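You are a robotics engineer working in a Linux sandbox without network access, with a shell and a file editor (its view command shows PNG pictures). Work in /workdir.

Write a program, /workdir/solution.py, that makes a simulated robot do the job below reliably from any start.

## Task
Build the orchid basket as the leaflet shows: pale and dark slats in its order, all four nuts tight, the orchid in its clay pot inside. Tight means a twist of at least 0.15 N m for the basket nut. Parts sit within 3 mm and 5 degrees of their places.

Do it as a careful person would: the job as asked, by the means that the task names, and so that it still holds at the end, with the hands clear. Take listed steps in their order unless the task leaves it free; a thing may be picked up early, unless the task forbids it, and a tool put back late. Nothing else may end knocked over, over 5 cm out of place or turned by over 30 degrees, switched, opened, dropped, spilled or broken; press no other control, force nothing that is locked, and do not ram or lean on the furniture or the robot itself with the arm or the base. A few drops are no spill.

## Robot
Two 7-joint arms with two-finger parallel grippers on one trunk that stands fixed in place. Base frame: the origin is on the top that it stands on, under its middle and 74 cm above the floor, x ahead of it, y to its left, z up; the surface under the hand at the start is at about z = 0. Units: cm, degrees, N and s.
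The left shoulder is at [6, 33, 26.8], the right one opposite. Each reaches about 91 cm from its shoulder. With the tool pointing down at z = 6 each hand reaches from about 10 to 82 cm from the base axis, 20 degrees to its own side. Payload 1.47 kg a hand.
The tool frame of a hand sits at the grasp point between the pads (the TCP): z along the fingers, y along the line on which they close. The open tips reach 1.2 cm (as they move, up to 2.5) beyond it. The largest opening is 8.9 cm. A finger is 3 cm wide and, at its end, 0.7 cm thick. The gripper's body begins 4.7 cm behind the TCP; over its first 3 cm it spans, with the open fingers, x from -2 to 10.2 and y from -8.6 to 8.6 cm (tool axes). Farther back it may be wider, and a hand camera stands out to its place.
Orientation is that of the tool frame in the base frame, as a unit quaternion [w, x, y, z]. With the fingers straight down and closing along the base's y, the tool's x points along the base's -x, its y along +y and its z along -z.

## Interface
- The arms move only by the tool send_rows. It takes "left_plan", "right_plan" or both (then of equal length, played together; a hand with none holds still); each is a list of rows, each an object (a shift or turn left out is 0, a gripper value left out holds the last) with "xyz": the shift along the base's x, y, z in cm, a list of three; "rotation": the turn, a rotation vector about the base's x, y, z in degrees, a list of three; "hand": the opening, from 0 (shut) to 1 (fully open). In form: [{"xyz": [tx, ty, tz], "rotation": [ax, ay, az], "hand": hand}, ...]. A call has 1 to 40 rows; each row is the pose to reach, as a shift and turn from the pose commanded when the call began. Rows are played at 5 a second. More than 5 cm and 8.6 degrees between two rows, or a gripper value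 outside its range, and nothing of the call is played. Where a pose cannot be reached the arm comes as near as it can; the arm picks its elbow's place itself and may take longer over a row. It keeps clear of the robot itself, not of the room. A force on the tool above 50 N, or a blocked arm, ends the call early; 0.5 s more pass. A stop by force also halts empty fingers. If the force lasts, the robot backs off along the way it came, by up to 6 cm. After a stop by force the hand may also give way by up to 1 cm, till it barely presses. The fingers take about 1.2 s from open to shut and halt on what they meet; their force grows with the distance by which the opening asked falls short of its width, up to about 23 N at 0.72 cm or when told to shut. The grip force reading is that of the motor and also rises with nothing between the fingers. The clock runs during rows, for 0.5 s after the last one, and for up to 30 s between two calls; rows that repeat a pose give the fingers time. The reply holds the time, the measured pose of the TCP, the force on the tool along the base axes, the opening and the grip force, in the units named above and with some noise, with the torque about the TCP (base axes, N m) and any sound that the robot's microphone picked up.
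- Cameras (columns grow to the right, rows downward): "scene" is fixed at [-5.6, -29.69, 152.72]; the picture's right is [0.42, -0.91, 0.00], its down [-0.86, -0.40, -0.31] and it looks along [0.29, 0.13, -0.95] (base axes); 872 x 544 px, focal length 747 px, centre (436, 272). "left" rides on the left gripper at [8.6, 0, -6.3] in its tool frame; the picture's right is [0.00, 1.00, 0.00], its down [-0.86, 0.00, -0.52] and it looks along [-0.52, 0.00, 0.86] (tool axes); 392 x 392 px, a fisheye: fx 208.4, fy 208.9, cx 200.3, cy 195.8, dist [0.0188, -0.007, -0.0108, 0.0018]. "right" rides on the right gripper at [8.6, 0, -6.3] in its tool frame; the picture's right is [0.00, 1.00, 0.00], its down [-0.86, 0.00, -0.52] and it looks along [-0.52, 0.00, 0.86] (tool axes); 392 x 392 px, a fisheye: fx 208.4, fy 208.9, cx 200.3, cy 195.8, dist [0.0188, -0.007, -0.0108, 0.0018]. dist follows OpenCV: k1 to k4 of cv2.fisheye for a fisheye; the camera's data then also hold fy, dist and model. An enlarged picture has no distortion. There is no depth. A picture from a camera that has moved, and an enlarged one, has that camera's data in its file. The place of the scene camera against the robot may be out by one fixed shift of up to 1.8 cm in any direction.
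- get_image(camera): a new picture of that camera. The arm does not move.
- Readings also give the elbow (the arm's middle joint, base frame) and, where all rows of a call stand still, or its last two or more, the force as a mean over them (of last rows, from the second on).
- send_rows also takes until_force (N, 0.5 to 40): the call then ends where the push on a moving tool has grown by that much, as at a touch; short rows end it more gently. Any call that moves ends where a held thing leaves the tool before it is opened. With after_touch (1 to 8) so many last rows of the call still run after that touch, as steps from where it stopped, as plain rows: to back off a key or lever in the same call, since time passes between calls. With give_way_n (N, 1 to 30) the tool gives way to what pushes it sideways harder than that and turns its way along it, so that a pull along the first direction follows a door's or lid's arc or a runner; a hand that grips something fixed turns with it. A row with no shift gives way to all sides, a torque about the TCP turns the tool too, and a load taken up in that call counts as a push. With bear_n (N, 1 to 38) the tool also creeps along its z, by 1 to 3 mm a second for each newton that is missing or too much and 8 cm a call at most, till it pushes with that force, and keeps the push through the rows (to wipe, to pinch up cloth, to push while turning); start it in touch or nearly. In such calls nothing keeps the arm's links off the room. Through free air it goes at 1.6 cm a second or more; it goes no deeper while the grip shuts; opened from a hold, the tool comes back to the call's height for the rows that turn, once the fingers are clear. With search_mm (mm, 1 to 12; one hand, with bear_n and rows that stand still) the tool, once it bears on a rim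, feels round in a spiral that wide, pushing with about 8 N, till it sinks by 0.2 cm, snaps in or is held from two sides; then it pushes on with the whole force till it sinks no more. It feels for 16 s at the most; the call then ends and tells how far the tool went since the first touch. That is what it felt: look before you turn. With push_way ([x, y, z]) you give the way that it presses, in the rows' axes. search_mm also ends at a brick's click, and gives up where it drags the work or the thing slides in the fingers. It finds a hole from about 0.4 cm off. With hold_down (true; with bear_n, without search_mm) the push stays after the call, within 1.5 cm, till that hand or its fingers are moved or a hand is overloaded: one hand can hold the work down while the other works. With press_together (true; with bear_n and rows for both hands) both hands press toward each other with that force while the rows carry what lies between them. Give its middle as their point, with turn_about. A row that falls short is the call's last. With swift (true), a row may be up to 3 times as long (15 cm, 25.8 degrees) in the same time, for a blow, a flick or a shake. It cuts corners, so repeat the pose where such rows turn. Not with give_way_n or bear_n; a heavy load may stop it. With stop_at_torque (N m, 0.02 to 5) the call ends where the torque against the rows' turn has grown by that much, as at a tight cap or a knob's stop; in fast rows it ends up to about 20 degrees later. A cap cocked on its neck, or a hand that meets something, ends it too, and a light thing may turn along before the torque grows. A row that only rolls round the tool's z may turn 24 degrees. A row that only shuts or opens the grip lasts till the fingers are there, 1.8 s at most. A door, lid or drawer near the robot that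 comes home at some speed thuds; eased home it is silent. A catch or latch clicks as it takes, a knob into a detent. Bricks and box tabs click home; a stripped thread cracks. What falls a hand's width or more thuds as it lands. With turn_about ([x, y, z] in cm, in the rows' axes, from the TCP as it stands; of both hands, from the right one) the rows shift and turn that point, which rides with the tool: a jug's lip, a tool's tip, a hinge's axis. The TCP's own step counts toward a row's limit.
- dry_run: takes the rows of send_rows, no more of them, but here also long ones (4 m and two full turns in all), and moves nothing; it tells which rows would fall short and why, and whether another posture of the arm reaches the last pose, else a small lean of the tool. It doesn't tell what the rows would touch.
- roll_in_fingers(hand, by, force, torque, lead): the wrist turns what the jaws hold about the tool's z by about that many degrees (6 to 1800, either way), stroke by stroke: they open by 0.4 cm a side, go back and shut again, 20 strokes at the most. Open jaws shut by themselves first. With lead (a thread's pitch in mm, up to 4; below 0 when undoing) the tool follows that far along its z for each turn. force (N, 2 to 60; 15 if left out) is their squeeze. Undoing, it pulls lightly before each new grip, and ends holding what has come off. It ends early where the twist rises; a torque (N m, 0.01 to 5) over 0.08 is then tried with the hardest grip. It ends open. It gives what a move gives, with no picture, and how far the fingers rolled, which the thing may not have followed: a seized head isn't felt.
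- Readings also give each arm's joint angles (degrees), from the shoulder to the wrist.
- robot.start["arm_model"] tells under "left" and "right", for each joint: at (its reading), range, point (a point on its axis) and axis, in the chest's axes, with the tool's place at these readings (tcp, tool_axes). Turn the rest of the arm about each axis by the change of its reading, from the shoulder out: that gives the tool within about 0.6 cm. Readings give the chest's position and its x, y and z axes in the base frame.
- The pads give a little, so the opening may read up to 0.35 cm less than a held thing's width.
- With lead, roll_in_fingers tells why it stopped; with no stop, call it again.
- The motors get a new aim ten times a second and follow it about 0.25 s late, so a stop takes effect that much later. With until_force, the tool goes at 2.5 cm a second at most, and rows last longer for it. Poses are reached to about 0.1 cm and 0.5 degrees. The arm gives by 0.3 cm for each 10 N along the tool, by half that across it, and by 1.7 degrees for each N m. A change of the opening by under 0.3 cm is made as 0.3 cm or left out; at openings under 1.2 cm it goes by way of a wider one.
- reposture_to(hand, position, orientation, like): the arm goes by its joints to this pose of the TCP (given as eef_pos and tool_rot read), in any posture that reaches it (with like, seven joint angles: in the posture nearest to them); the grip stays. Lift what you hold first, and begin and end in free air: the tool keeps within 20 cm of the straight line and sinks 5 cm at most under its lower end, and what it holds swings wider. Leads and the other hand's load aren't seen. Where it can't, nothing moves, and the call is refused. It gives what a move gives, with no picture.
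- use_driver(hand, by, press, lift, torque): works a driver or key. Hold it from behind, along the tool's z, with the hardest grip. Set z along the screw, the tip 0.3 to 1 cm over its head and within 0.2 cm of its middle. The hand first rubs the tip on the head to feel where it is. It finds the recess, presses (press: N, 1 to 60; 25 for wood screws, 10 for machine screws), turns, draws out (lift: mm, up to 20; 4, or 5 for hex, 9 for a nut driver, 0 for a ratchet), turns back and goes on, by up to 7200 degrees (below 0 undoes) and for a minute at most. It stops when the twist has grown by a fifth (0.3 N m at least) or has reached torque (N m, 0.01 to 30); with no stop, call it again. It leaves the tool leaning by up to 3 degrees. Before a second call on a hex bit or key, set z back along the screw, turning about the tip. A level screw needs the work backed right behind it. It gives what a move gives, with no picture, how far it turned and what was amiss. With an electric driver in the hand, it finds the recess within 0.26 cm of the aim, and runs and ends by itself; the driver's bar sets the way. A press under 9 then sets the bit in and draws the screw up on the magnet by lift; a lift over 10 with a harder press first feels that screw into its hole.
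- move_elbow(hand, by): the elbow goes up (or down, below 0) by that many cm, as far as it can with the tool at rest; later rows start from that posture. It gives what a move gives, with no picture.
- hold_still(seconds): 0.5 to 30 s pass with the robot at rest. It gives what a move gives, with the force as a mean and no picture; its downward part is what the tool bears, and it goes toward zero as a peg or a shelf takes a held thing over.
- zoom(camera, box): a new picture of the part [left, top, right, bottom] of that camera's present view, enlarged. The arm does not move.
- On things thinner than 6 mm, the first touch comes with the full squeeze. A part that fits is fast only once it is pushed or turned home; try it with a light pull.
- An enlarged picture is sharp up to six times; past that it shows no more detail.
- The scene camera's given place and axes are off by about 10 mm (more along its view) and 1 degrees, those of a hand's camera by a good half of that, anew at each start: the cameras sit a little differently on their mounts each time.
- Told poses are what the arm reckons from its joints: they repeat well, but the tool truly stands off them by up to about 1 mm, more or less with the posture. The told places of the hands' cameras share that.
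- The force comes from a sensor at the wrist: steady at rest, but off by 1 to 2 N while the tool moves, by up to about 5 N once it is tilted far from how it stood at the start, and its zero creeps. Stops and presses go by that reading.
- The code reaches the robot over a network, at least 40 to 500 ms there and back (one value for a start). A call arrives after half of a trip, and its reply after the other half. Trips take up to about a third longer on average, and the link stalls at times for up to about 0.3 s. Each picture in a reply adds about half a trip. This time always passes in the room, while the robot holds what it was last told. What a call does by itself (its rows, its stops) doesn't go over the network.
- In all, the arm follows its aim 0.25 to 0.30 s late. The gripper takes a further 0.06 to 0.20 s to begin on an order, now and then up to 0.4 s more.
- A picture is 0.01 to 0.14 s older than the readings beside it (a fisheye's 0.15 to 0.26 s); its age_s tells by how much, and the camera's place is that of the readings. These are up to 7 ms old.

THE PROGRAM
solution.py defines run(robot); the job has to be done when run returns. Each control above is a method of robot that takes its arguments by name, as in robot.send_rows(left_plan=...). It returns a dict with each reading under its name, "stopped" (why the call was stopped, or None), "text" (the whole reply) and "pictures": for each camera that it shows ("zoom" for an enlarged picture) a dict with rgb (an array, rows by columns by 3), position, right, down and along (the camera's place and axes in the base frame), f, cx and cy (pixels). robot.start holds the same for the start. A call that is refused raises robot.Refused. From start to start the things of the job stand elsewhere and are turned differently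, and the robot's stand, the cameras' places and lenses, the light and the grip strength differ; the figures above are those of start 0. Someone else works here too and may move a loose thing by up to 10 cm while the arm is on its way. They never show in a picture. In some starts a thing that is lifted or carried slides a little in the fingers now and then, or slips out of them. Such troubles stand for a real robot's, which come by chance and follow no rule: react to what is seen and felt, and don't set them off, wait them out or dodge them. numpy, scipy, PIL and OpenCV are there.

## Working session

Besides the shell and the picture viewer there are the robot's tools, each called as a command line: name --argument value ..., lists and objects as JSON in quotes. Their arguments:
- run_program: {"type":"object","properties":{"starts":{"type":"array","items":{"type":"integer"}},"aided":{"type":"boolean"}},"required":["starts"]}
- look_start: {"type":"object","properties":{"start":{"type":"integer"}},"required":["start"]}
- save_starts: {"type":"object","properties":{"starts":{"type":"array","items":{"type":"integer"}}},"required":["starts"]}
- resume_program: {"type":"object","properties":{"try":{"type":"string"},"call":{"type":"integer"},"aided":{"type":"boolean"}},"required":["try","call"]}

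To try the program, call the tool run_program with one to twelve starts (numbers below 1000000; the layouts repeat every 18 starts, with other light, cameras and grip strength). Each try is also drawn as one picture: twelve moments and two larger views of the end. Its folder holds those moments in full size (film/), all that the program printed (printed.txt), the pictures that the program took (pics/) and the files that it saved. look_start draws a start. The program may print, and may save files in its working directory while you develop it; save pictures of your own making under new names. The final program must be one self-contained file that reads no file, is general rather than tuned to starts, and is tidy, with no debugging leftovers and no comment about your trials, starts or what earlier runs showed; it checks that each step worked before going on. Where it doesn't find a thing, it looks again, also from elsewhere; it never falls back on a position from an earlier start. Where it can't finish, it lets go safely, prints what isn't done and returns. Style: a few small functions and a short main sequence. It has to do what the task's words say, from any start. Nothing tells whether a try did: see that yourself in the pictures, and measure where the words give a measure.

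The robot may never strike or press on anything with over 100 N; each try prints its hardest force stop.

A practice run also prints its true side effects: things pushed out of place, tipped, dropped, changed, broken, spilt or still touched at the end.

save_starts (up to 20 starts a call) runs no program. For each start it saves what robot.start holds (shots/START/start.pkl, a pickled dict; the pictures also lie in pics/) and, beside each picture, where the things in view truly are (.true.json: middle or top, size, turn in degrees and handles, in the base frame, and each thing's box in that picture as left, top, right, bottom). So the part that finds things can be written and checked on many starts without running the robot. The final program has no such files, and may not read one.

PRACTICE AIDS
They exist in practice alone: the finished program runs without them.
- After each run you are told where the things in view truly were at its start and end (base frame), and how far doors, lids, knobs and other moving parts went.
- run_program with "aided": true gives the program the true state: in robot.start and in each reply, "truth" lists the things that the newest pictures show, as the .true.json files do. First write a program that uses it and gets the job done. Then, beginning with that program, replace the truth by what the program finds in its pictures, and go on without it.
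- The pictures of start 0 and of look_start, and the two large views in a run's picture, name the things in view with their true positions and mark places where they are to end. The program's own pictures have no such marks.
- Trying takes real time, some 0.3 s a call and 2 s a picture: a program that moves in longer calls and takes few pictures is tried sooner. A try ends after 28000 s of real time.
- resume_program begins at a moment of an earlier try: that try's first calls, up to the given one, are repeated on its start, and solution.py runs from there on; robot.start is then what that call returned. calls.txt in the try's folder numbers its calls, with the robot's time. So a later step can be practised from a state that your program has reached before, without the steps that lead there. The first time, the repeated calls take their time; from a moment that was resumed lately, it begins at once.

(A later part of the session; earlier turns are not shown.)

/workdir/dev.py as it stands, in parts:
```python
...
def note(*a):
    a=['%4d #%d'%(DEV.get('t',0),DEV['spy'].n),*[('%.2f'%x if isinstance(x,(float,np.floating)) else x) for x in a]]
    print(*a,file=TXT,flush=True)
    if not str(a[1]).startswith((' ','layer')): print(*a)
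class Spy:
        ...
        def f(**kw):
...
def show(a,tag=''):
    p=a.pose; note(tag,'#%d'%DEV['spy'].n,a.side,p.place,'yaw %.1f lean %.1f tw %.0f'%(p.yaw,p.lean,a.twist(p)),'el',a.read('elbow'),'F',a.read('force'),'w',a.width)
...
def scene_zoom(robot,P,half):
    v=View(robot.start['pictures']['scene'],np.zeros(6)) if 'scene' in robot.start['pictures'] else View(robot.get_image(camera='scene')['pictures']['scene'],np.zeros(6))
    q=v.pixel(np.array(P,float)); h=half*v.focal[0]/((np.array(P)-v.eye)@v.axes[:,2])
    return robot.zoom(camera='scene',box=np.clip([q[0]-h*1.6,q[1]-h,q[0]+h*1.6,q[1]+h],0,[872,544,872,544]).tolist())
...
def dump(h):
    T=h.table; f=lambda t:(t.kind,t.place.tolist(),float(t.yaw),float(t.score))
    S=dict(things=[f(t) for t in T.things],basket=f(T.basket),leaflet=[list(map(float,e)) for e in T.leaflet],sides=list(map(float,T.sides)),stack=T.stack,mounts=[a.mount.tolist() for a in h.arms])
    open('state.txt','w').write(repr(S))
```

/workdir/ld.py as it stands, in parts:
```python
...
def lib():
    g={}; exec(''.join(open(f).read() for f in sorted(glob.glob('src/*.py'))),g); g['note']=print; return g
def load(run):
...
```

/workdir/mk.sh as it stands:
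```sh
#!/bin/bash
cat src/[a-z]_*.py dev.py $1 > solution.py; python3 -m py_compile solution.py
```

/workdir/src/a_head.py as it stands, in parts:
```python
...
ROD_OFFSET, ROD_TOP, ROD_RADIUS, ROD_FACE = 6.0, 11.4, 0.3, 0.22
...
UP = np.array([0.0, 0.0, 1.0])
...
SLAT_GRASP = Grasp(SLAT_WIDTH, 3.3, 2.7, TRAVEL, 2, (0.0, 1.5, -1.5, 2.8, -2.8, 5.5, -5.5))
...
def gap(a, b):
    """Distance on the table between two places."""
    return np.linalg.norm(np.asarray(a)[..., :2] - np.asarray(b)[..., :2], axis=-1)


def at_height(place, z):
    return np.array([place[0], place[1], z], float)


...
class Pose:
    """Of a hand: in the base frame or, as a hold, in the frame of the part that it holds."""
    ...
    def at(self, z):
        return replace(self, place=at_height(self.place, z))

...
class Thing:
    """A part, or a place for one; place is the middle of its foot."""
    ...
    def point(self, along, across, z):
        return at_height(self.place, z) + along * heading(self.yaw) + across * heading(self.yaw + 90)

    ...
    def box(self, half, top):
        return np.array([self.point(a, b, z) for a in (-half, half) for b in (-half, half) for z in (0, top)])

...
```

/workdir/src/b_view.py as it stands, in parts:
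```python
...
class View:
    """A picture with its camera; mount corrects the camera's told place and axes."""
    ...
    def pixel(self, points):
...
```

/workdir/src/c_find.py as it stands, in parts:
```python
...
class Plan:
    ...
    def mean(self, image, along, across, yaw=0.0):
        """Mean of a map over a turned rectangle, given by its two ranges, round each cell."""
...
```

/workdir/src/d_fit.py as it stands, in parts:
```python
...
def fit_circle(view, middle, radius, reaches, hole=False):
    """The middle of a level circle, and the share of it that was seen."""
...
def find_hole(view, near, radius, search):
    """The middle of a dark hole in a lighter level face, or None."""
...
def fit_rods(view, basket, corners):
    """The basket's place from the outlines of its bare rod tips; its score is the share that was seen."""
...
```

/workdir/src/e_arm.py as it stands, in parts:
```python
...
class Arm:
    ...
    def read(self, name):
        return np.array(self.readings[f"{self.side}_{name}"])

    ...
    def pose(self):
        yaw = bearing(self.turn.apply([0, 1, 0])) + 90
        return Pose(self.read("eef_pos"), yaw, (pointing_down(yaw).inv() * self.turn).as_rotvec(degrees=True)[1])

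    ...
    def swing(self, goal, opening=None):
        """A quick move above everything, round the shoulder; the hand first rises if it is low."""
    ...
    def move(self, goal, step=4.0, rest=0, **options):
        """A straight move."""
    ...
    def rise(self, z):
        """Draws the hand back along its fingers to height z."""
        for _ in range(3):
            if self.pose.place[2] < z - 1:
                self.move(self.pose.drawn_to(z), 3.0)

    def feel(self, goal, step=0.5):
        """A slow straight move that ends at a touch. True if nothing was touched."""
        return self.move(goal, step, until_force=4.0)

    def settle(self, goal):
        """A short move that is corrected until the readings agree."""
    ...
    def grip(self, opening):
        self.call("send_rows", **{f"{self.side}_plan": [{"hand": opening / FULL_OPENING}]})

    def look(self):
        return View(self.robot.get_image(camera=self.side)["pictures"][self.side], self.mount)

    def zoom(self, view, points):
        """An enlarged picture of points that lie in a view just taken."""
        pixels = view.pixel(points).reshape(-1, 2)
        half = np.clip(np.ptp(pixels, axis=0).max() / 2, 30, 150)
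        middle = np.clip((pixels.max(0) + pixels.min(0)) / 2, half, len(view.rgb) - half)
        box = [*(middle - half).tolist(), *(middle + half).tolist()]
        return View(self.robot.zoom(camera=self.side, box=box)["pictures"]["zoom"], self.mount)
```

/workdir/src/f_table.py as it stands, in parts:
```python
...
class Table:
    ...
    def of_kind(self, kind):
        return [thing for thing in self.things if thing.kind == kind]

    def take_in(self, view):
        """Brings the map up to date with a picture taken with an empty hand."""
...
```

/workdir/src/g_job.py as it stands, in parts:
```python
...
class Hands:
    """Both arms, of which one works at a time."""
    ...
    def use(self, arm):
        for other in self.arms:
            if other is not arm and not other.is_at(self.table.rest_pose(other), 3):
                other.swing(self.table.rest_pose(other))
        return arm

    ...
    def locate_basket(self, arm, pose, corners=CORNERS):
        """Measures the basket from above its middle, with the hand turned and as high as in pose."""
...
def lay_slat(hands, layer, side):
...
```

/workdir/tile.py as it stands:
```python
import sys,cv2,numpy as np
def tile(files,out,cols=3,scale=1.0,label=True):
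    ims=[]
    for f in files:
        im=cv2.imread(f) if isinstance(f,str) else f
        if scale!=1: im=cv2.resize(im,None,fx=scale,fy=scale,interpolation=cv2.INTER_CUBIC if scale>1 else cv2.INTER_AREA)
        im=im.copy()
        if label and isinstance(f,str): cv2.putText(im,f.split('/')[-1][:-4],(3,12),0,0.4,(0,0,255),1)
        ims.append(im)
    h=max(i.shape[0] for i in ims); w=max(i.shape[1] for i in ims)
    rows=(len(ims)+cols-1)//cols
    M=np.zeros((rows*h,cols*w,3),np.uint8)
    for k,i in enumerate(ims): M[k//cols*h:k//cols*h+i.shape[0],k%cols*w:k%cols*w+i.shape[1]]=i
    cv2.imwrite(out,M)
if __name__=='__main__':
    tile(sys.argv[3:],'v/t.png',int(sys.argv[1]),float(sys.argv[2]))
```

```bash
cd /workdir && cat > exp8.py <<'E'
def setup(robot):
    DEV['t']=robot.start['t']
    st=robot.start; pics=st['pictures']; st['pictures']={}
    h=Hands(robot); DEV['hands']=h
    h.arms[0].mount=np.array([0.3528, -0.3728, 0.4226, -0.6368, -0.0934, -0.0786]); h.arms[1].mount=np.array([-0.2603, 0.2874, -0.0436, -0.0824, -0.3004, -0.1584])
    T=h.table; T.basket=Thing('basket',np.array([35.96,-13.05,0]),90.15); T.stack=10.1; T.sides=[-75.46,49.24]
    T.leaflet=[np.array([56.,y,0]) for y in np.arange(-33,5,3.)]
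    T.things=[Thing('nut',np.array([*p,0.])) for p in ((52,-22.66),(26.21,-38.7),(22.27,-52.12),(47.52,-49.37))]+[Thing('orchid',np.array([55.4,17.7,0]),105)]
    return h
def main(robot):
    h=setup(robot); T=h.table; L,R=h.arms
    T.things.append(Thing('dark',np.array([27.33,-42.2,0]),-1.4))
    SLAT_GRASP.offsets=(0.0,-1.5); SLAT_GRASP.leans=(0.0,)
    try: lay_slat(h,6,1)
    except Failed as e: note('failed',e)
    note('stack done')
    # nut pictures
    n=T.of_kind('nut'); n=min(n,key=lambda t:gap(t.place,(47.5,-49.4)))
    R.swing(Pose(at_height(n.place,25),0),3.8); T.take_in(R.look()); n=min(T.of_kind('nut'),key=lambda t:gap(t.place,(47.5,-49.4)))
    for dx,z,lean in((0,11,0),(-3,6,0),(-7,5,0),(0,5.5,0),(-9,6,35)):
        R.move(Pose(n.point(dx,0,z),0,lean),1.0,rest=2,until_force=4.0); v=R.look(); R.zoom(v,n.box(1.6,2)); show(R,'nutpic')
    h.use(L)
    o=T.of_kind('orchid')[0]
    for yaw,d,s,z,lean in((15,0,0,31,0),(15,-6,0,31,0),(15,0,0,24,0),(15,-16,0,22,30),(15,-19,0,14,45),(-75,0,0,31,0)):
        p=Pose(Thing('',o.place,yaw).point(d,s,z),yaw,lean)
        L.swing(p.at(max(z,25)),3.5); L.move(p,1.0,rest=2,until_force=4.0); v=L.look(); L.zoom(v,np.r_[o.box(4,0),[o.point(10,0,21),o.point(-6,0,21)]]); show(L,'orchidpic')
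    h.use(None); dump(h)
E
./mk.sh exp8.py
```

```text
(no output)
```

resume_program --try "014_start5" --call 409 --aided true

```text
start 5: the program ran to its end; ended at 1164 s after 124 calls; force stops 0; side effects: none; picture: runs/016_start5/film.png
truly, at the start (base frame, cm): basket floor middle [36.0, -13.0, 5.7], turned -90.0 degrees; clay pot middle [48.9, 4.6, 3.8], turned -85.0 degrees; orchid middle [55.4, 17.7, 10.5], turned -75.0 degrees; pale basket slat middle [30.2, -0.3, 0.6], turned 2.0 degrees; pale basket slat middle [21.5, 5.1, 0.6], turned 9.0 degrees; pale basket slat middle [33.6, 11.6, 0.6], turned 4.0 degrees; pale basket slat middle [31.0, 19.1, 0.6], turned 23.0 degrees; dark basket slat middle [23.9, -25.8, 0.6], turned -13.0 degrees; dark basket slat middle [44.2, -32.4, 0.6], turned -4.0 degrees; dark basket slat middle [55.7, -53.9, 0.6], turned 84.0 degrees; dark basket slat middle [27.4, -42.3, 0.6], turned -1.0 degrees; pale basket slat middle [32.7, 39.6, 0.6], turned 21.0 degrees; pale basket slat middle [40.2, 26.4, 0.6], turned 5.0 degrees; pale basket slat middle [33.2, -51.7, 0.6], turned 2.0 degrees; pale basket slat middle [34.6, -62.5, 0.6], turned 2.0 degrees; dark basket slat middle [33.2, -47.6, 0.6], turned 1.0 degrees
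truly, at the end (base frame, cm): basket floor middle [36.0, -13.0, 5.7], turned -90.0 degrees; clay pot middle [36.1, -13.0, 5.5], turned -55.0 degrees; orchid middle [55.4, 17.7, 10.5], turned -75.0 degrees; pale basket slat middle [42.0, -13.1, 2.3], turned 91.0 degrees; pale basket slat middle [30.1, -13.0, 2.3], turned 90.0 degrees; pale basket slat middle [42.0, -13.0, 7.1], turned 90.0 degrees; pale basket slat middle [30.0, -13.0, 7.1], turned -89.0 degrees; dark basket slat middle [42.0, -13.0, 4.7], turned 90.0 degrees; dark basket slat middle [30.1, -13.0, 4.7], turned 90.0 degrees; dark basket slat middle [36.0, -7.1, 5.9], turned -180.0 degrees; dark basket slat middle [27.4, -42.3, 0.6], turned -1.0 degrees; pale basket slat middle [36.0, -7.1, 3.5], turned 0.0 degrees; pale basket slat middle [35.9, -7.1, 8.3], turned 0.0 degrees; pale basket slat middle [36.0, -19.1, 8.3], turned 0.0 degrees; pale basket slat middle [36.0, -19.0, 3.5], turned -180.0 degrees; dark basket slat middle [42.0, -13.0, 9.5], turned 90.0 degrees
1092 #78 failed no dark part could be picked up
1092 #78 stack done
1108 #83 nutpic #83 right [ 47.37 -48.64  10.98] yaw 0.0 lean 0.2 tw 21 el [ 14.69 -31.68  55.19] F [-0.3  0.3  0.2] w 3.80
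1112 #86 nutpic #86 right [ 44.31 -48.68   6.02] yaw 0.0 lean -0.1 tw 22 el [ 16.19 -31.01  54.7 ] F [-0.4  0.3  0.2] w 3.80
1115 #89 nutpic #89 right [ 40.48 -48.62   4.96] yaw 0.1 lean 0.2 tw 24 el [ 13.49 -32.89  55.61] F [-0.2  0.1  0.2] w 3.80
1120 #92 nutpic #92 right [ 47.28 -48.62   5.45] yaw 0.0 lean 0.0 tw 21 el [ 19.09 -29.6   53.31] F [-0.3  0.1  0.1] w 3.80
1125 #95 nutpic #95 right [ 38.4  -48.71   6.06] yaw -0.1 lean 34.7 tw 26 el [  7.2  -36.79  56.3 ] F [-1.5  0.6 -0.1] w 3.80
1134 #101 orchidpic #101 left [55.93 16.75 30.98] yaw 15.5 lean 0.1 tw 34 el [13.5 16.8 50.6] F [-0.5  0.5 -0.1] w 3.48
1137 #105 orchidpic #105 left [50.17 15.12 30.99] yaw 15.1 lean -0.1 tw 37 el [ 7.82 16.69 51.71] F [-0.4  0.6  0. ] w 3.48
1141 #109 orchidpic #109 left [55.96 16.73 24.01] yaw 15.1 lean 0.3 tw 33 el [13.21 15.61 49.8 ] F [-0.7  0.5  0.1] w 3.48
1145 #113 orchidpic #113 left [40.52 12.55 21.97] yaw 14.9 lean 30.0 tw 46 el [-12.81  14.82  41.1 ] F [-0.4  0.5 -0.2] w 3.48
1154 #118 orchidpic #118 left [37.62 11.82 14.  ] yaw 15.0 lean 45.0 tw 49 el [-18.31  17.2   33.29] F [-0.4  1.   0. ] w 3.48
1160 #123 orchidpic #123 left [55.97 16.72 31.01] yaw -75.0 lean 0.1 tw -57 el [16.89 33.71 54.5 ] F [-0.4  0.5 -0.1] w 3.48
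max elbow y 33.71 side 49.24 cpu 125.451280668
```

```bash
cd /workdir; cat runs/016_start5/notes.txt | head -30; python3 - <<'E'
from ld import *
from tile import tile
L=load('016_start5')
print([(l['n'],l['tag']) for l in L])
tile([l['file'] for l in L[:6]],'v/t.png',3,1.3)
tile([l['file'] for l in L if 81<l['n']<96],'v/u.png',5,1)
tile([l['file'] for l in L if 96<l['n']],'v/w.png',4,1.1)
E
```

```text
1092 #78 failed no dark part could be picked up
1092 #78 stack done
1108 #83 nutpic #83 right [ 47.37 -48.64  10.98] yaw 0.0 lean 0.2 tw 21 el [ 14.69 -31.68  55.19] F [-0.3  0.3  0.2] w 3.80
1112 #86 nutpic #86 right [ 44.31 -48.68   6.02] yaw 0.0 lean -0.1 tw 22 el [ 16.19 -31.01  54.7 ] F [-0.4  0.3  0.2] w 3.80
1115 #89 nutpic #89 right [ 40.48 -48.62   4.96] yaw 0.1 lean 0.2 tw 24 el [ 13.49 -32.89  55.61] F [-0.2  0.1  0.2] w 3.80
1120 #92 nutpic #92 right [ 47.28 -48.62   5.45] yaw 0.0 lean 0.0 tw 21 el [ 19.09 -29.6   53.31] F [-0.3  0.1  0.1] w 3.80
1125 #95 nutpic #95 right [ 38.4  -48.71   6.06] yaw -0.1 lean 34.7 tw 26 el [  7.2  -36.79  56.3 ] F [-1.5  0.6 -0.1] w 3.80
1134 #101 orchidpic #101 left [55.93 16.75 30.98] yaw 15.5 lean 0.1 tw 34 el [13.5 16.8 50.6] F [-0.5  0.5 -0.1] w 3.48
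1137 #105 orchidpic #105 left [50.17 15.12 30.99] yaw 15.1 lean -0.1 tw 37 el [ 7.82 16.69 51.71] F [-0.4  0.6  0. ] w 3.48
1141 #109 orchidpic #109 left [55.96 16.73 24.01] yaw 15.1 lean 0.3 tw 33 el [13.21 15.61 49.8 ] F [-0.7  0.5  0.1] w 3.48
1145 #113 orchidpic #113 left [40.52 12.55 21.97] yaw 14.9 lean 30.0 tw 46 el [-12.81  14.82  41.1 ] F [-0.4  0.5 -0.2] w 3.48
1154 #118 orchidpic #118 left [37.62 11.82 14.  ] yaw 15.0 lean 45.0 tw 49 el [-18.31  17.2   33.29] F [-0.4  1.   0. ] w 3.48
1160 #123 orchidpic #123 left [55.97 16.72 31.01] yaw -75.0 lean 0.1 tw -57 el [16.89 33.71 54.5 ] F [-0.4  0.5 -0.1] w 3.48
[(3, 'survey/fetch'), (5, 'survey/fetch'), (7, 'survey/fetch'), (9, 'survey/fetch'), (12, 'survey/fetch'), (14, 'survey/fetch'), (16, 'survey/fetch'), (18, 'survey/fetch'), (20, 'survey/fetch'), (22, 'survey/fetch'), (25, 'survey/fetch'), (27, 'survey/fetch'), (29, 'survey/fetch'), (31, 'survey/fetch'), (33, 'survey/fetch'), (35, 'survey/fetch'), (38, 'survey/fetch'), (40, 'survey/fetch'), (42, 'survey/fetch'), (44, 'survey/fetch'), (46, 'survey/fetch'), (48, 'survey/fetch'), (50, 'survey/fetch'), (52, 'survey/fetch'), (55, 'survey/fetch'), (57, 'survey/fetch'), (59, 'survey/fetch'), (61, 'survey/fetch'), (64, 'survey/fetch'), (66, 'survey/fetch'), (68, 'survey/fetch'), (70, 'survey/fetch'), (72, 'survey/fetch'), (74, 'survey/fetch'), (76, 'survey/fetch'), (78, 'survey/fetch'), (80, 'main/run'), (82, 'main/run'), (83, 'main/run'), (85, 'main/run'), (86, 'main/run'), (88, 'main/run'), (89, 'main/run'), (91, 'main/run'), (92, 'main/run'), (94, 'main/run'), (95, 'main/run'), (100, 'main/run'), (101, 'main/run'), (104, 'main/run'), (105, 'main/run'), (108, 'main/run'), (109, 'main/run'), (112, 'main/run'), (113, 'main/run'), (117, 'main/run'), (118, 'main/run'),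 (122, 'main/run'), (123, 'main/run')]
```

View /workdir/v/t.png

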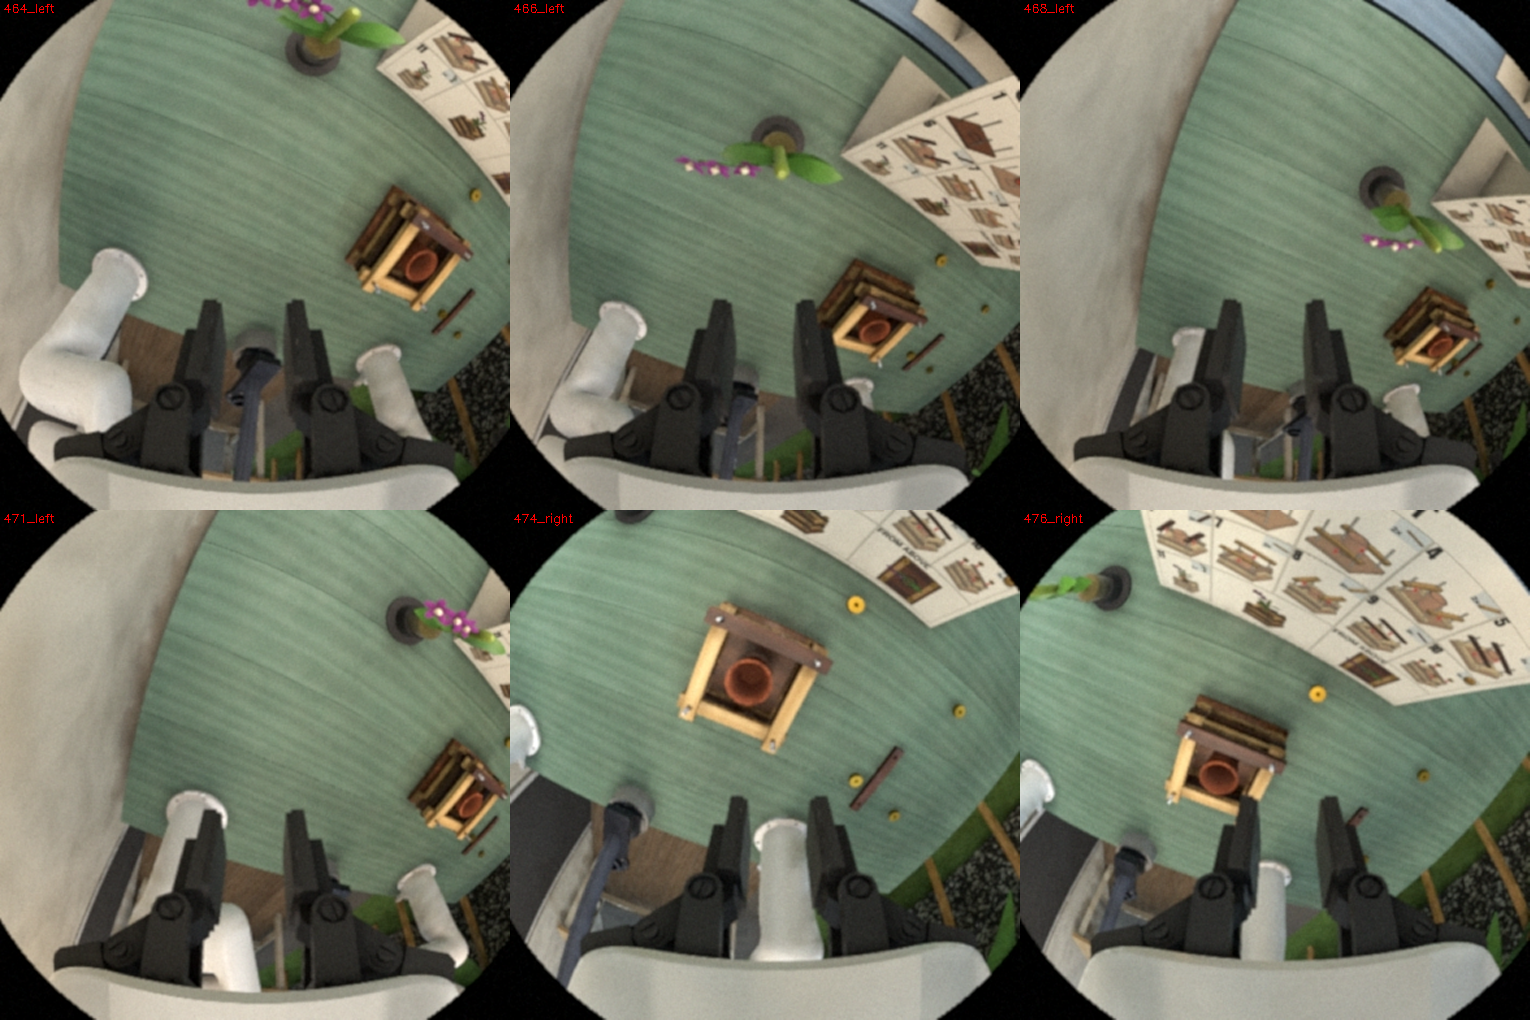

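View /workdir/v/u.png

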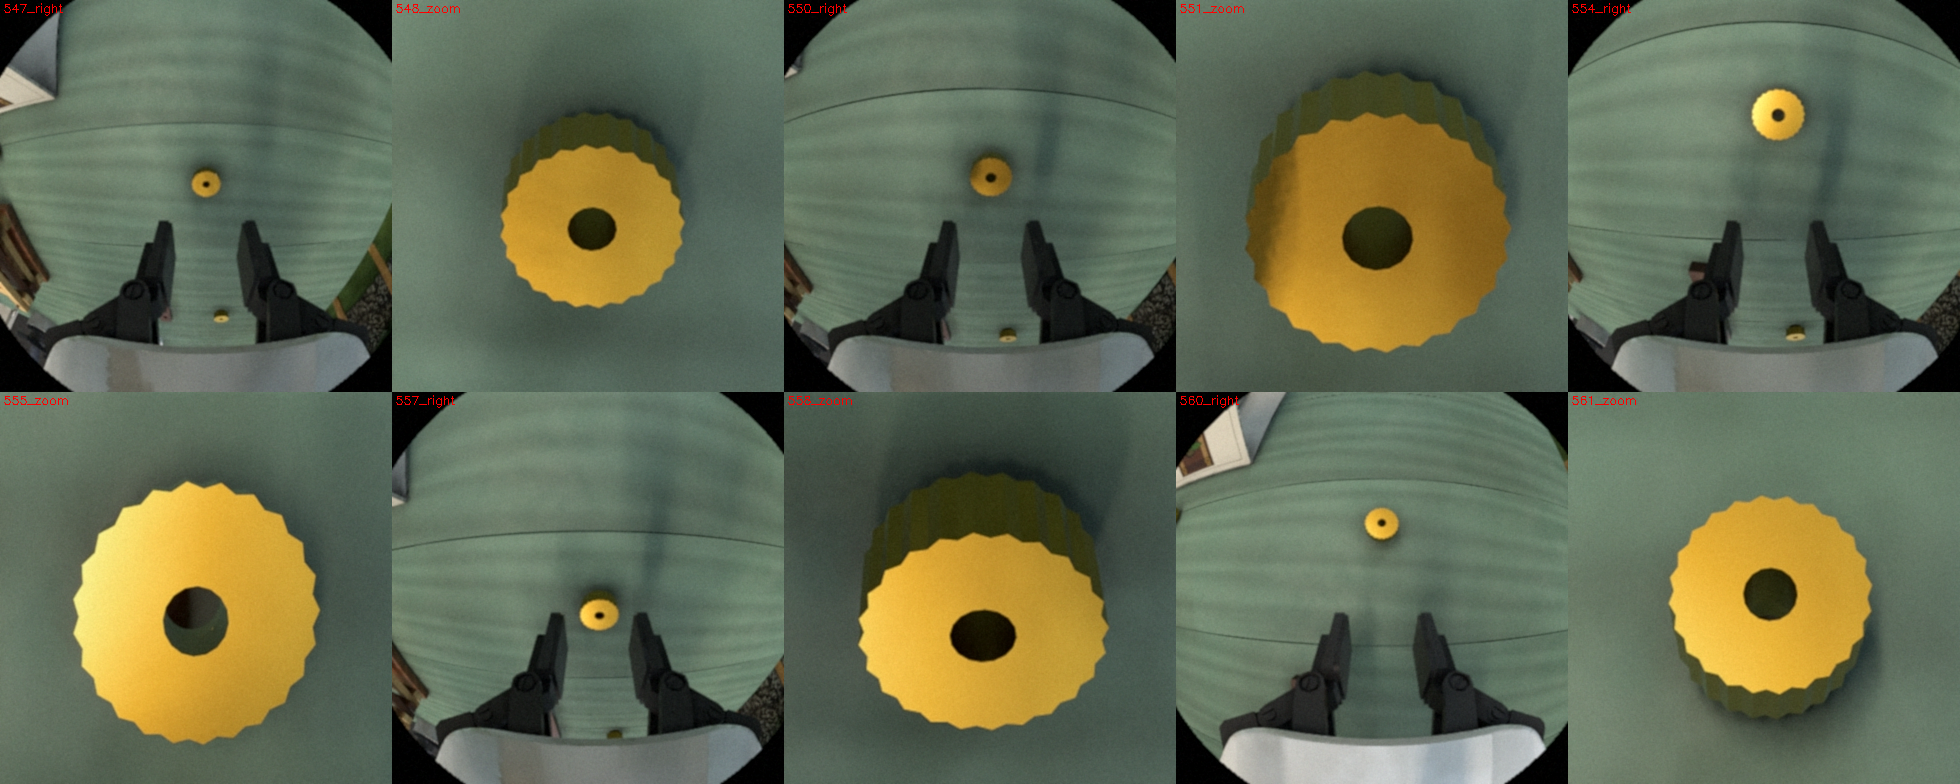

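View /workdir/v/w.png

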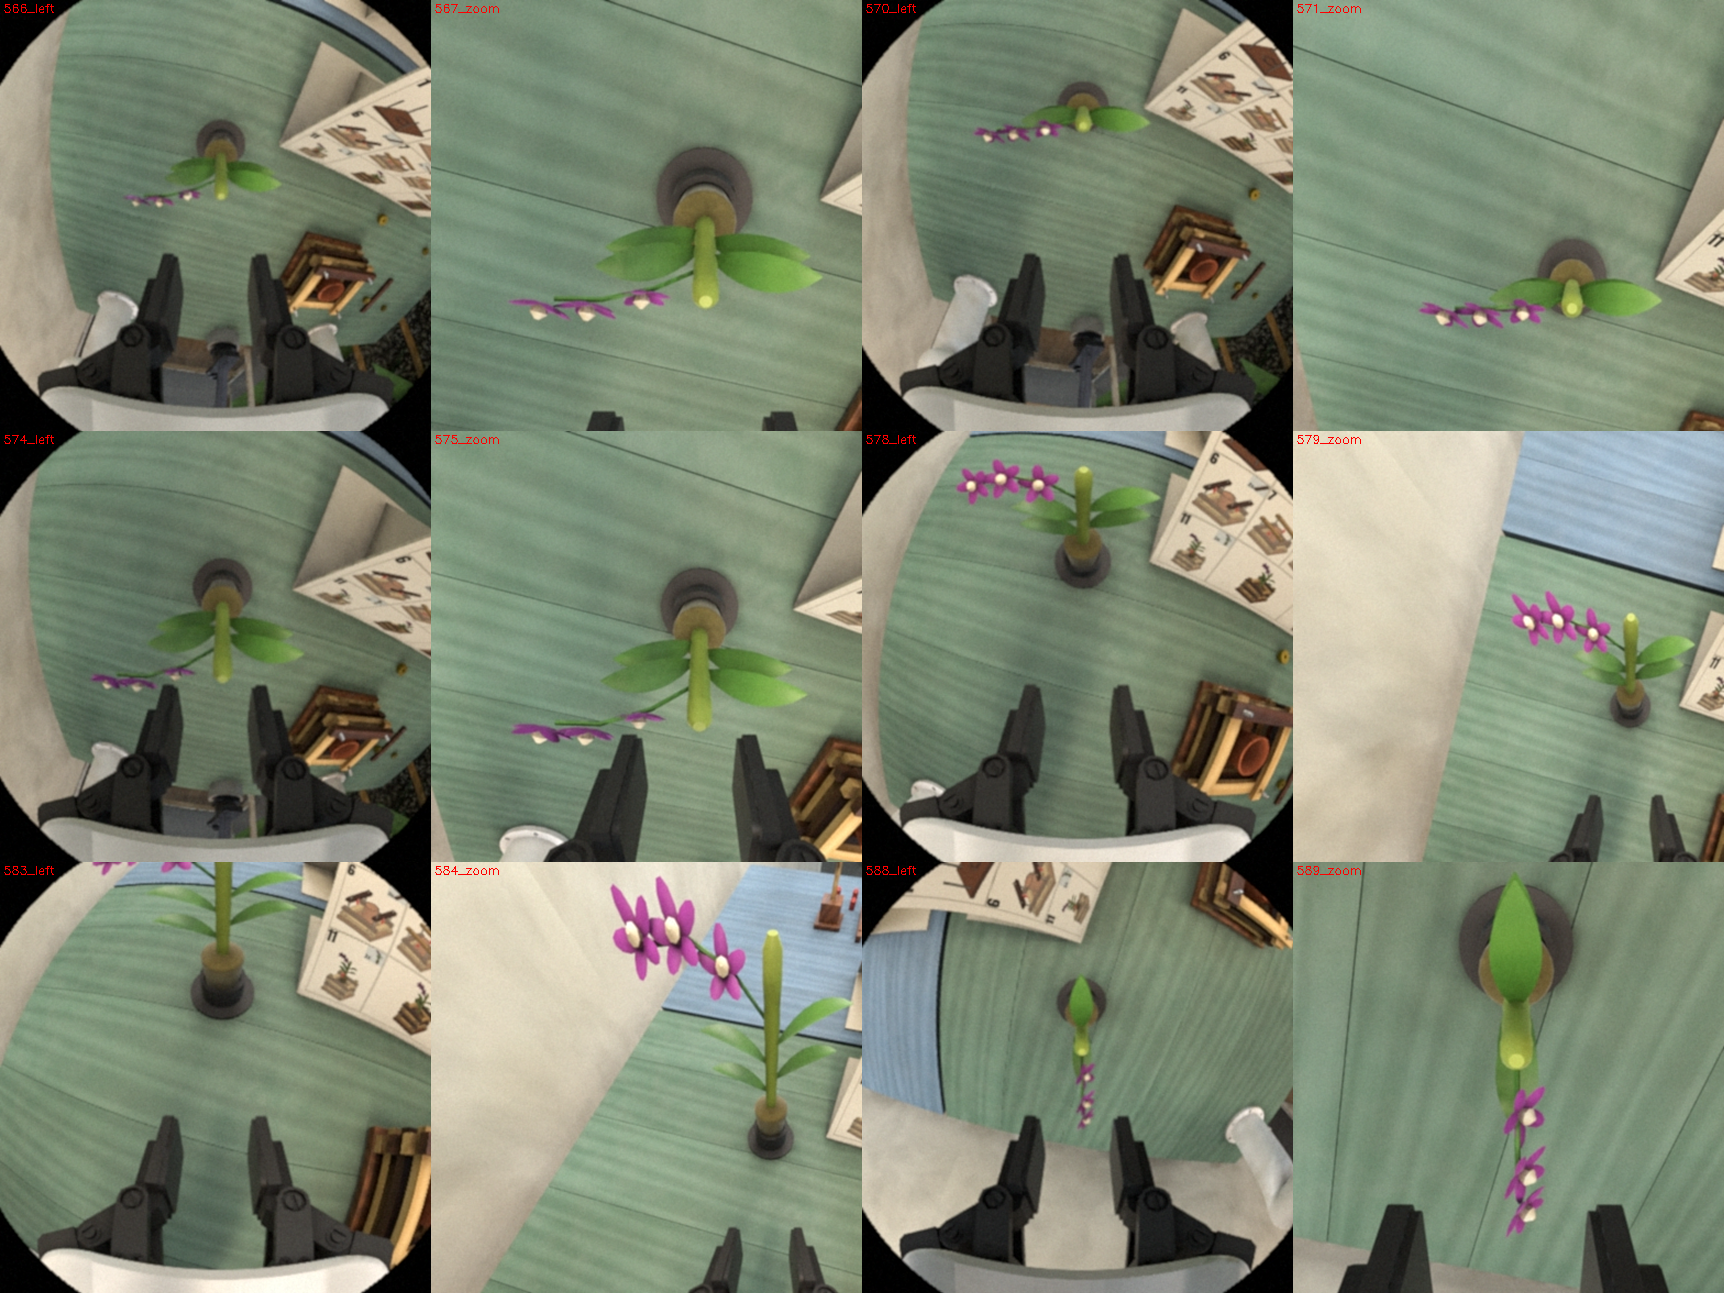

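```bash
cd /workdir && cat > t10.py <<'E'
from ld import *
from tile import tile
g=lib(); globals().update(g)
L=load('016_start5')
Z=[View(l,l['mount']) for l in L if l['n'] in (83,86,89,92,95)]
def ray(v,q):
    d=v.axes@np.r_[(np.array(q)-v.centre)/v.focal,1]; return v.eye,d/np.linalg.norm(d)
def tri(vs,qs):
    A=np.zeros((3,3)); b=np.zeros(3)
    for v,q in zip(vs,qs):
        e,d=ray(v,q); M=np.eye(3)-np.outer(d,d); A+=M; b+=M@e
    p=np.linalg.solve(A,b); return p,[np.round(v.pixel(p)-q,1).tolist() for v,q in zip(vs,qs)]
qs=[];C=[]
for v in Z:
    m=((v.rgb[...,0]-v.rgb[...,2]>45)&(v.rgb[...,0]>v.rgb[...,1]+12)).astype(np.uint8)
    c,hier=cv2.findContours(m,cv2.RETR_CCOMP,cv2.CHAIN_APPROX_NONE); c=sorted(c,key=len)[::-1]
    qs.append(cv2.fitEllipse(c[1])[0]); C.append(c[:2])
p,r=tri(Z,qs); print(p,r)
for v,cs in zip(Z,C):
    for c in cs:
        P=np.array([(lambda e,d:e+d*(p[2]-e[2])/d[2])(*ray(v,q[0])) for q in c]); rr=gap(P,p); print('%.3f %.3f %.3f'%(np.percentile(rr,3),rr.mean(),np.percentile(rr,97)),(P.mean(0)-p)[:2],end=' | ')
    print()
O={l['n']:View(l,l['mount']) for l in L if l['n'] in (101,105,109,113,118,123)}
s=1.1
def px(k,x,y): 
    i=[101,105,109,113,118,123].index(k); return ((x-431*(2*i+1)%1724)/s,(y-431*(i//2))/s)
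def T(name,d): print(name,*tri([O[k] for k in d],[px(k,*q) for k,q in d.items()]))
T('top',{101:(705,301),105:(1572,308),109:(700,725),113:(1631,617),118:(772,934),123:(1516,1061)})
T('f1',{101:(645,301),105:(1522,314),109:(639,725),113:(1593,634),118:(722,966),123:(1529,1111)})
T('f2',{101:(585,314),105:(1479,318),109:(585,739),113:(1557,621),118:(672,929),123:(1529,1176)})
T('f3',{101:(538,314),105:(1443,317),109:(540,738),113:(1529,623),118:(634,936),123:(1528,1214)})
T('leaf r top',{101:(822,277),105:(1661,300),109:(806,694),113:(1693,644),118:(851,1001),123:(1515,874)})
T('leaf l top',{101:(597,266),105:(1489,299),109:(601,679),118:(699,1026)})
T('leaf r low',{101:(808,254),109:(791,669),113:(1682,664),118:(836,1050)})
T('spike root',{101:(693,271),109:(689,689),118:(764,1016)})
T('ball top',{101:(705,216),109:(699,627),113:(1630,693),118:(772,1107)})
T('stand',{101:(704,193),109:(699,606),113:(1630,711),118:(771,1140),123:(1516,942)})
for k,v in O.items():
  for z in (0.3,.5):
    for R in (3.2,3.4,3.6):
        m,sh=fit_circle(v,np.array([55.9,16.7,z]),R,(.6,.3,.2)); print(k,z,R,m[:2],round(sh,2),end='; ')
  print()
E
python3 t10.py
```

```text
[ 47.2  -48.73   1.61] [[-0.2, -0.7], [-0.2, 1.5], [1.4, -2.1], [0.3, 0.8], [-1.0, 0.9]]
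1.186 1.221 1.260 [ 0.02 -0.  ] | 0.299 0.317 0.336 [-0.01 -0.  ] | 
1.181 1.215 1.252 [0.04 0.  ] | 0.308 0.322 0.339 [ 0.02 -0.  ] | 
1.147 1.206 1.267 [0.05 0.09] | 0.292 0.324 0.353 [-0.02  0.01] | 
1.192 1.225 1.260 [0.04 0.01] | 0.308 0.319 0.329 [0.01 0.  ] | 
1.187 1.219 1.253 [ 0.   -0.01] | 0.296 0.316 0.335 [ 0.01 -0.01] | 
top [55.82 16.23 19.1 ] [[0.8, -0.2], [-0.2, -0.2], [-0.2, 1.1], [-0.8, 0.4], [-0.5, -0.9], [-0.8, -2.1]]
f1 [54.51 19.   18.21] [[-1.7, 1.1], [1.4, 0.5], [1.9, -1.8], [0.2, 0.4], [-0.1, -0.2], [-0.8, 2.5]]
f2 [53.89 21.35 19.41] [[1.6, -0.2], [0.2, 0.5], [0.9, -0.3], [-0.4, -0.1], [-1.9, -0.8], [-0.9, 0.1]]
f3 [53.31 23.48 19.29] [[1.4, -1.4], [-0.3, 1.2], [1.3, -1.0], [-1.0, -0.4], [-2.9, -3.1], [-0.2, -1.5]]
leaf r top [57.4  10.49 16.39] [[-0.3, -0.3], [-0.3, -0.2], [0.9, 0.5], [0.6, 0.0], [1.3, 1.3], [-1.5, 4.9]]
leaf l top [54.33 21.89 15.02] [[-0.6, -0.6], [0.1, -1.7], [0.5, 2.2], [-0.1, 0.7]]
leaf r low [57.41 10.54 13.37] [[0.5, 0.9], [0.4, -0.6], [0.2, 0.1], [-0.9, -0.0]]
spike root [55.65 16.8  15.7 ] [[0.9, 0.6], [0.3, -0.6], [-0.8, -0.1]]
ball top [56.03 16.2   6.41] [[0.6, 0.8], [1.2, 0.6], [0.1, -1.8], [-1.2, 1.6]]
stand [55.77 16.18 -0.76] [[0.4, 2.4], [0.5, -0.0], [-0.3, -2.3], [-0.9, 1.6], [0.1, -2.0]]
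101 0.3 3.2 [56.08 17.29] 0.63; 101 0.3 3.4 [56.12 16.99] 0.63; 101 0.3 3.6 [56.03 16.33] 0.4; 101 0.5 3.2 [56.13 17.33] 0.67; 101 0.5 3.4 [56.26 16.98] 0.53; 101 0.5 3.6 [56.08 16.55] 0.47; 
105 0.3 3.2 [56.18 16.87] 0.53; 105 0.3 3.4 [56.27 16.88] 0.5; 105 0.3 3.6 [56.02 16.37] 0.5; 105 0.5 3.2 [56.11 16.94] 0.47; 105 0.5 3.4 [56.12 16.95] 0.5; 105 0.5 3.6 [56.   16.34] 0.57; 
109 0.3 3.2 [56.19 17.16] 0.3; 109 0.3 3.4 [56.01 17.12] 0.43; 109 0.3 3.6 [56.34 16.56] 0.57; 109 0.5 3.2 [55.88 17.18] 0.5; 109 0.5 3.4 [56.07 17.07] 0.5; 109 0.5 3.6 [56.27 16.58] 0.53; 
113 0.3 3.2 [55.77 17.18] 0.7; 113 0.3 3.4 [55.66 17.08] 0.5; 113 0.3 3.6 [55.58 16.56] 0.53; 113 0.5 3.2 [55.67 17.12] 0.53; 113 0.5 3.4 [55.69 17.09] 0.4; 113 0.5 3.6 [55.51 16.52] 0.57; 
118 0.3 3.2 [56.07 16.89] 0.6; 118 0.3 3.4 [56.18 16.93] 0.6; 118 0.3 3.6 [55.46 16.79] 0.47; 118 0.5 3.2 [56.03 16.89] 0.57; 118 0.5 3.4 [55.93 16.88] 0.57; 118 0.5 3.6 [55.3  16.63] 0.37; 
123 0.3 3.2 [55.6  17.36] 0.67; 123 0.3 3.4 [56.38 16.62] 0.53; 123 0.3 3.6 [56.26 16.48] 0.4; 123 0.5 3.2 [56.33 17.17] 0.53; 123 0.5 3.4 [56.4  16.57] 0.57; 123 0.5 3.6 [56.25 16.4 ] 0.43; 
```

```bash
cd /workdir
sed -i 's/^NUT_RADIUS, NUT_HEIGHT, NUT_HOLE = .*/NUT_RADIUS, NUT_HEIGHT, NUT_HOLE = 1.22, 1.6, 0.32/' src/a_head.py
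sed -n '/^def setup/,/return h/p' exp8.py > setup5.py
cat setup5.py > exp9.py; cat >> exp9.py <<'E'
def txt(r): return r['text'][:700].replace('\n',' | ')
def main(robot):
    h=setup(robot); T=h.table; L,R=h.arms
    R.swing(Pose(np.array([47.2,-48.73,25]),0),3.8); T.take_in(R.look()); n=min(T.of_kind('nut'),key=lambda t:gap(t.place,(47.5,-49.4)))
    R.move(Pose(n.point(0,0,8),0),1.0,rest=2,until_force=4.0); v=R.look(); z=R.zoom(v,n.box(1.6,2))
    c=find_hole(z,at_height(n.place,1.6),.32,.8); note('hole',c)
    R.settle(Pose(at_height(c,6),0)); R.feel(Pose(at_height(c,3.0),0)); R.settle(Pose(at_height(c,3.0),0)); R.grip(0); show(R,'gripped'); note('gf',R.read('grasp_force'))
    R.rise(25); v=R.look(); top=R.pose.place-UP*1.4; z=R.zoom(v,Thing('',top).box(1.6,0)+UP*top[2]); c=find_hole(z,top,.32,.8); note('held hole',c-R.pose.place if c is not None else None)
    hold=c-R.pose.place
    h.locate_basket(R,Pose(np.array([0,0,25.]),0))
    rod=T.basket.point(-6,-6,ROD_TOP); note('rod',rod)
    P=lambda dx,dy,z:Pose(at_height(rod-hold+[dx,dy,0],z),0)
    R.swing(P(0,0,25)); R.feel(P(0,0,17.2)); R.settle(P(0,0,17.0)); v=R.look(); z=R.zoom(v,np.r_[Thing('',rod).box(1.3,0)+UP*15.6,[rod-UP*1.3]]); show(R,'hover')
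    e=fit_rods(z,T.basket,[(-6,-6)]); note('close rod',e.point(-6,-6,0),e.score,'hole',find_hole(z,R.pose.place+hold,.32,.8)-R.pose.place)
    for dx,dy in((.45,0),(.3,0),(.2,0),(.1,0),(-.1,0),(-.2,0),(0,.2),(0,.1),(0,-.1),(0,-.2),(0,0)):
        R.settle(P(dx,dy,15.0)); R.move(P(dx,dy,13.4),.1,until_force=3.0); r=R.call('hold_still',seconds=.5); note('touch',dx,dy,R.pose.place-P(0,0,0).place,R.read('force'),R.read('wrist_torque'))
    v=R.look(); R.zoom(v,np.r_[Thing('',rod).box(1.5,0)+UP*13,[rod-UP*1.3]]); scene_zoom(robot,rod+UP,3)
    for by in(360,720,1800,1800,1800):
        r=R.call('roll_in_fingers',hand='right',by=by,lead=1.0,force=15,torque=0.25); note('roll',txt(r)); show(R,'after')
        v=R.look(); R.zoom(v,np.r_[Thing('',rod).box(1.5,0)+UP*13,[rod-UP*1.3]]); scene_zoom(robot,rod+UP,3)
        if r['stopped']: break
    R.rise(25)
E
./mk.sh exp9.py
```

```text
(no output)
```

resume_program --try "014_start5" --call 409 --aided true

```text
start 5: the program ran to its end; ended at 1004 s after 71 calls; force stops 0; side effects: none; picture: runs/017_start5/film.png
truly, at the start (base frame, cm): basket floor middle [36.0, -13.0, 5.7], turned -90.0 degrees; clay pot middle [48.9, 4.6, 3.8], turned -85.0 degrees; orchid middle [55.4, 17.7, 10.5], turned -75.0 degrees; pale basket slat middle [30.2, -0.3, 0.6], turned 2.0 degrees; pale basket slat middle [21.5, 5.1, 0.6], turned 9.0 degrees; pale basket slat middle [33.6, 11.6, 0.6], turned 4.0 degrees; pale basket slat middle [31.0, 19.1, 0.6], turned 23.0 degrees; dark basket slat middle [23.9, -25.8, 0.6], turned -13.0 degrees; dark basket slat middle [44.2, -32.4, 0.6], turned -4.0 degrees; dark basket slat middle [55.7, -53.9, 0.6], turned 84.0 degrees; dark basket slat middle [27.4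, -42.3, 0.6], turned -1.0 degrees; pale basket slat middle [32.7, 39.6, 0.6], turned 21.0 degrees; pale basket slat middle [40.2, 26.4, 0.6], turned 5.0 degrees; pale basket slat middle [33.2, -51.7, 0.6], turned 2.0 degrees; pale basket slat middle [34.6, -62.5, 0.6], turned 2.0 degrees; dark basket slat middle [33.2, -47.6, 0.6], turned 1.0 degrees
truly, at the end (base frame, cm): basket floor middle [36.2, -13.1, 5.7], turned -89.0 degrees; clay pot middle [36.3, -13.1, 5.5], turned -54.0 degrees; orchid middle [55.4, 17.7, 10.5], turned -75.0 degrees; pale basket slat middle [42.2, -13.1, 2.3], turned 91.0 degrees; pale basket slat middle [30.3, -13.1, 2.3], turned 90.0 degrees; pale basket slat middle [42.2, -13.0, 7.1], turned 90.0 degrees; pale basket slat middle [30.2, -13.1, 7.1], turned -89.0 degrees; dark basket slat middle [42.2, -13.0, 4.7], turned 91.0 degrees; dark basket slat middle [30.2, -13.1, 4.7], turned 91.0 degrees; dark basket slat middle [36.1, -7.1, 5.9], turned -179.0 degrees; dark basket slat middle [27.2, -43.5, 0.6], turned -9.0 degrees; pale basket slat middle [36.1, -7.1, 3.5], turned 0.0 degrees; pale basket slat middle [36.1, -7.2, 8.3], turned 1.0 degrees; pale basket slat middle [36.2, -19.1, 8.3], turned 1.0 degrees; pale basket slat middle [36.2, -19.1, 3.5], turned -179.0 degrees; dark basket slat middle [42.1, -13.1, 9.5], turned 90.0 degrees
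 893 #5 hole [ 47.19 -48.72   1.6 ]
 902 #11 gripped #11 right [ 47.13 -48.72   2.98] yaw -0.3 lean -0.1 tw 21 el [  7.23 -62.    33.29] F [-0.3  0.1  0.2] w 2.44
 902 #11 gf 28.1
 904 #14 held hole [ 0.13 -0.02 -1.4 ]
 908 #17 rod [ 41.83 -19.03  11.4 ]
 915 #22 hover #22 right [ 41.7  -18.98  17.08] yaw -0.3 lean 0.3 tw -22 el [ 16.31 -52.69  46.6 ] F [-0.3  0.  -0.2] w 2.44
 915 #22 close rod [ 41.88 -19.     0.  ] 0.90 hole [ 0.14 -0.01 -1.4 ]
 923 #26 touch 0.45 0 [ 0.44 -0.   14.38] [-0.5 -0.1  0.4] [ 0.01 -0.04  0.01]
 927 #29 touch 0.30 0 [ 0.33  0.04 14.36] [-0.6 -0.1  0.4] [ 0.01 -0.05  0.01]
 934 #32 touch 0.20 0 [ 0.13 -0.05 13.7 ] [-1.5 -2.7  1.4] [-0.03  0.    0.02]
 940 #36 touch 0.10 0 [ 0.11 -0.   14.37] [-0.6  0.   0.3] [ 0.01 -0.05  0.  ]
 946 #40 touch -0.10 0 [-0.15 -0.01 14.38] [-0.4 -0.1  0.1] [ 0.01 -0.08  0.  ]
 951 #43 touch -0.20 0 [-0.15  0.01 14.37] [-0.3  0.1  0.4] [ 0.   -0.07  0.01]
 956 #46 touch 0 0.20 [ 0.04  0.27 14.38] [-0.4 -0.1  0.5] [ 0.01 -0.04  0.02]
 962 #50 touch 0 0.10 [ 0.02  0.16 14.38] [-0.6 -0.3  0.4] [ 0.06 -0.07  0.01]
 967 #53 touch 0 -0.10 [-0.02 -0.07 14.38] [-0.6  0.1  0.4] [ 0.   -0.05  0.01]
 975 #58 touch 0 -0.20 [ 0.04 -0.27 14.38] [-0.5 -0.1  0.5] [ 0.01 -0.04  0.01]
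 979 #61 touch 0 0 [-0.05  0.03 14.36] [-0.4 -0.1  0.5] [ 0.02 -0.05  0.01]
1001 #66 STOP 66 roll_in_fingers the grip shut on nothing
1001 #66 roll t: 1001.2 | left_eef_pos: [30.98, 33.18, 33.97] | left_tool_rot: [0.001, 1.0, 0.007, 0.0] | left_force: [-0.8, 0.7, -0.2] | left_mean force: [-0.71, 0.6, -0.12] | left_wrist_torque: [-0.12, -0.15, 0.0] | left_grip_width: 2.6 | left_grasp_force: 0.1 | left_joint angles: [-19.1, -46.2, 11.5, 135.3, 8.3, 90.3, -10.3] | left_elbow: [-10.3, 26.29, 50.8] | right_eef_pos: [41.71, -18.98, 14.07] | right_tool_rot: [0.0, 0.866, 0.499, -0.002] | right_force: [-0.4, 0.1, 0.2] | right_mean force: [-0.39, 0.04, 0.22] | right_wrist_torque: [0.01, -0.07, 0.01] | right_grip_width: 0.0 | right_grasp_force: 22.6 | right_joint angles: [102.9, -42.0, -75.7, 138.8, -46.5, 63.5, -2.6] | right_elbow: [15.09, -49.99, 49.5] | chest position: [0.0, -0.01,
1001 #66 after #66 right [ 41.71 -18.98  14.07] yaw 59.9 lean -0.2 tw 38 el [ 15.09 -49.99  49.5 ] F [-0.4  0.1  0.2] w 0.00
max elbow y 26.3 side 49.24 cpu 5.72380707
```

```bash
cd /workdir; python3 - <<'E'
from ld import *
from tile import tile
F=sorted(glob.glob('runs/017_start5/pics/*.png')); print([f.split('/')[-1] for f in F[-16:]])
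ims=[cv2.resize(cv2.imread(f),(392,392)) if cv2.imread(f).shape[1]==392 else cv2.imread(f)[76:468,240:632] for f in F[-12:]]
tile(ims,'v/t.png',4,1)
E
```

```text
['466_right.png', '467_zoom.png', '475_right.png', '476_zoom.png', '478_right.png', '479_zoom.png', '483_right.png', '484_zoom.png', '526_right.png', '527_zoom.png', '528_scene.png', '529_zoom.png', '531_right.png', '532_zoom.png', '533_scene.png', '534_zoom.png']
```

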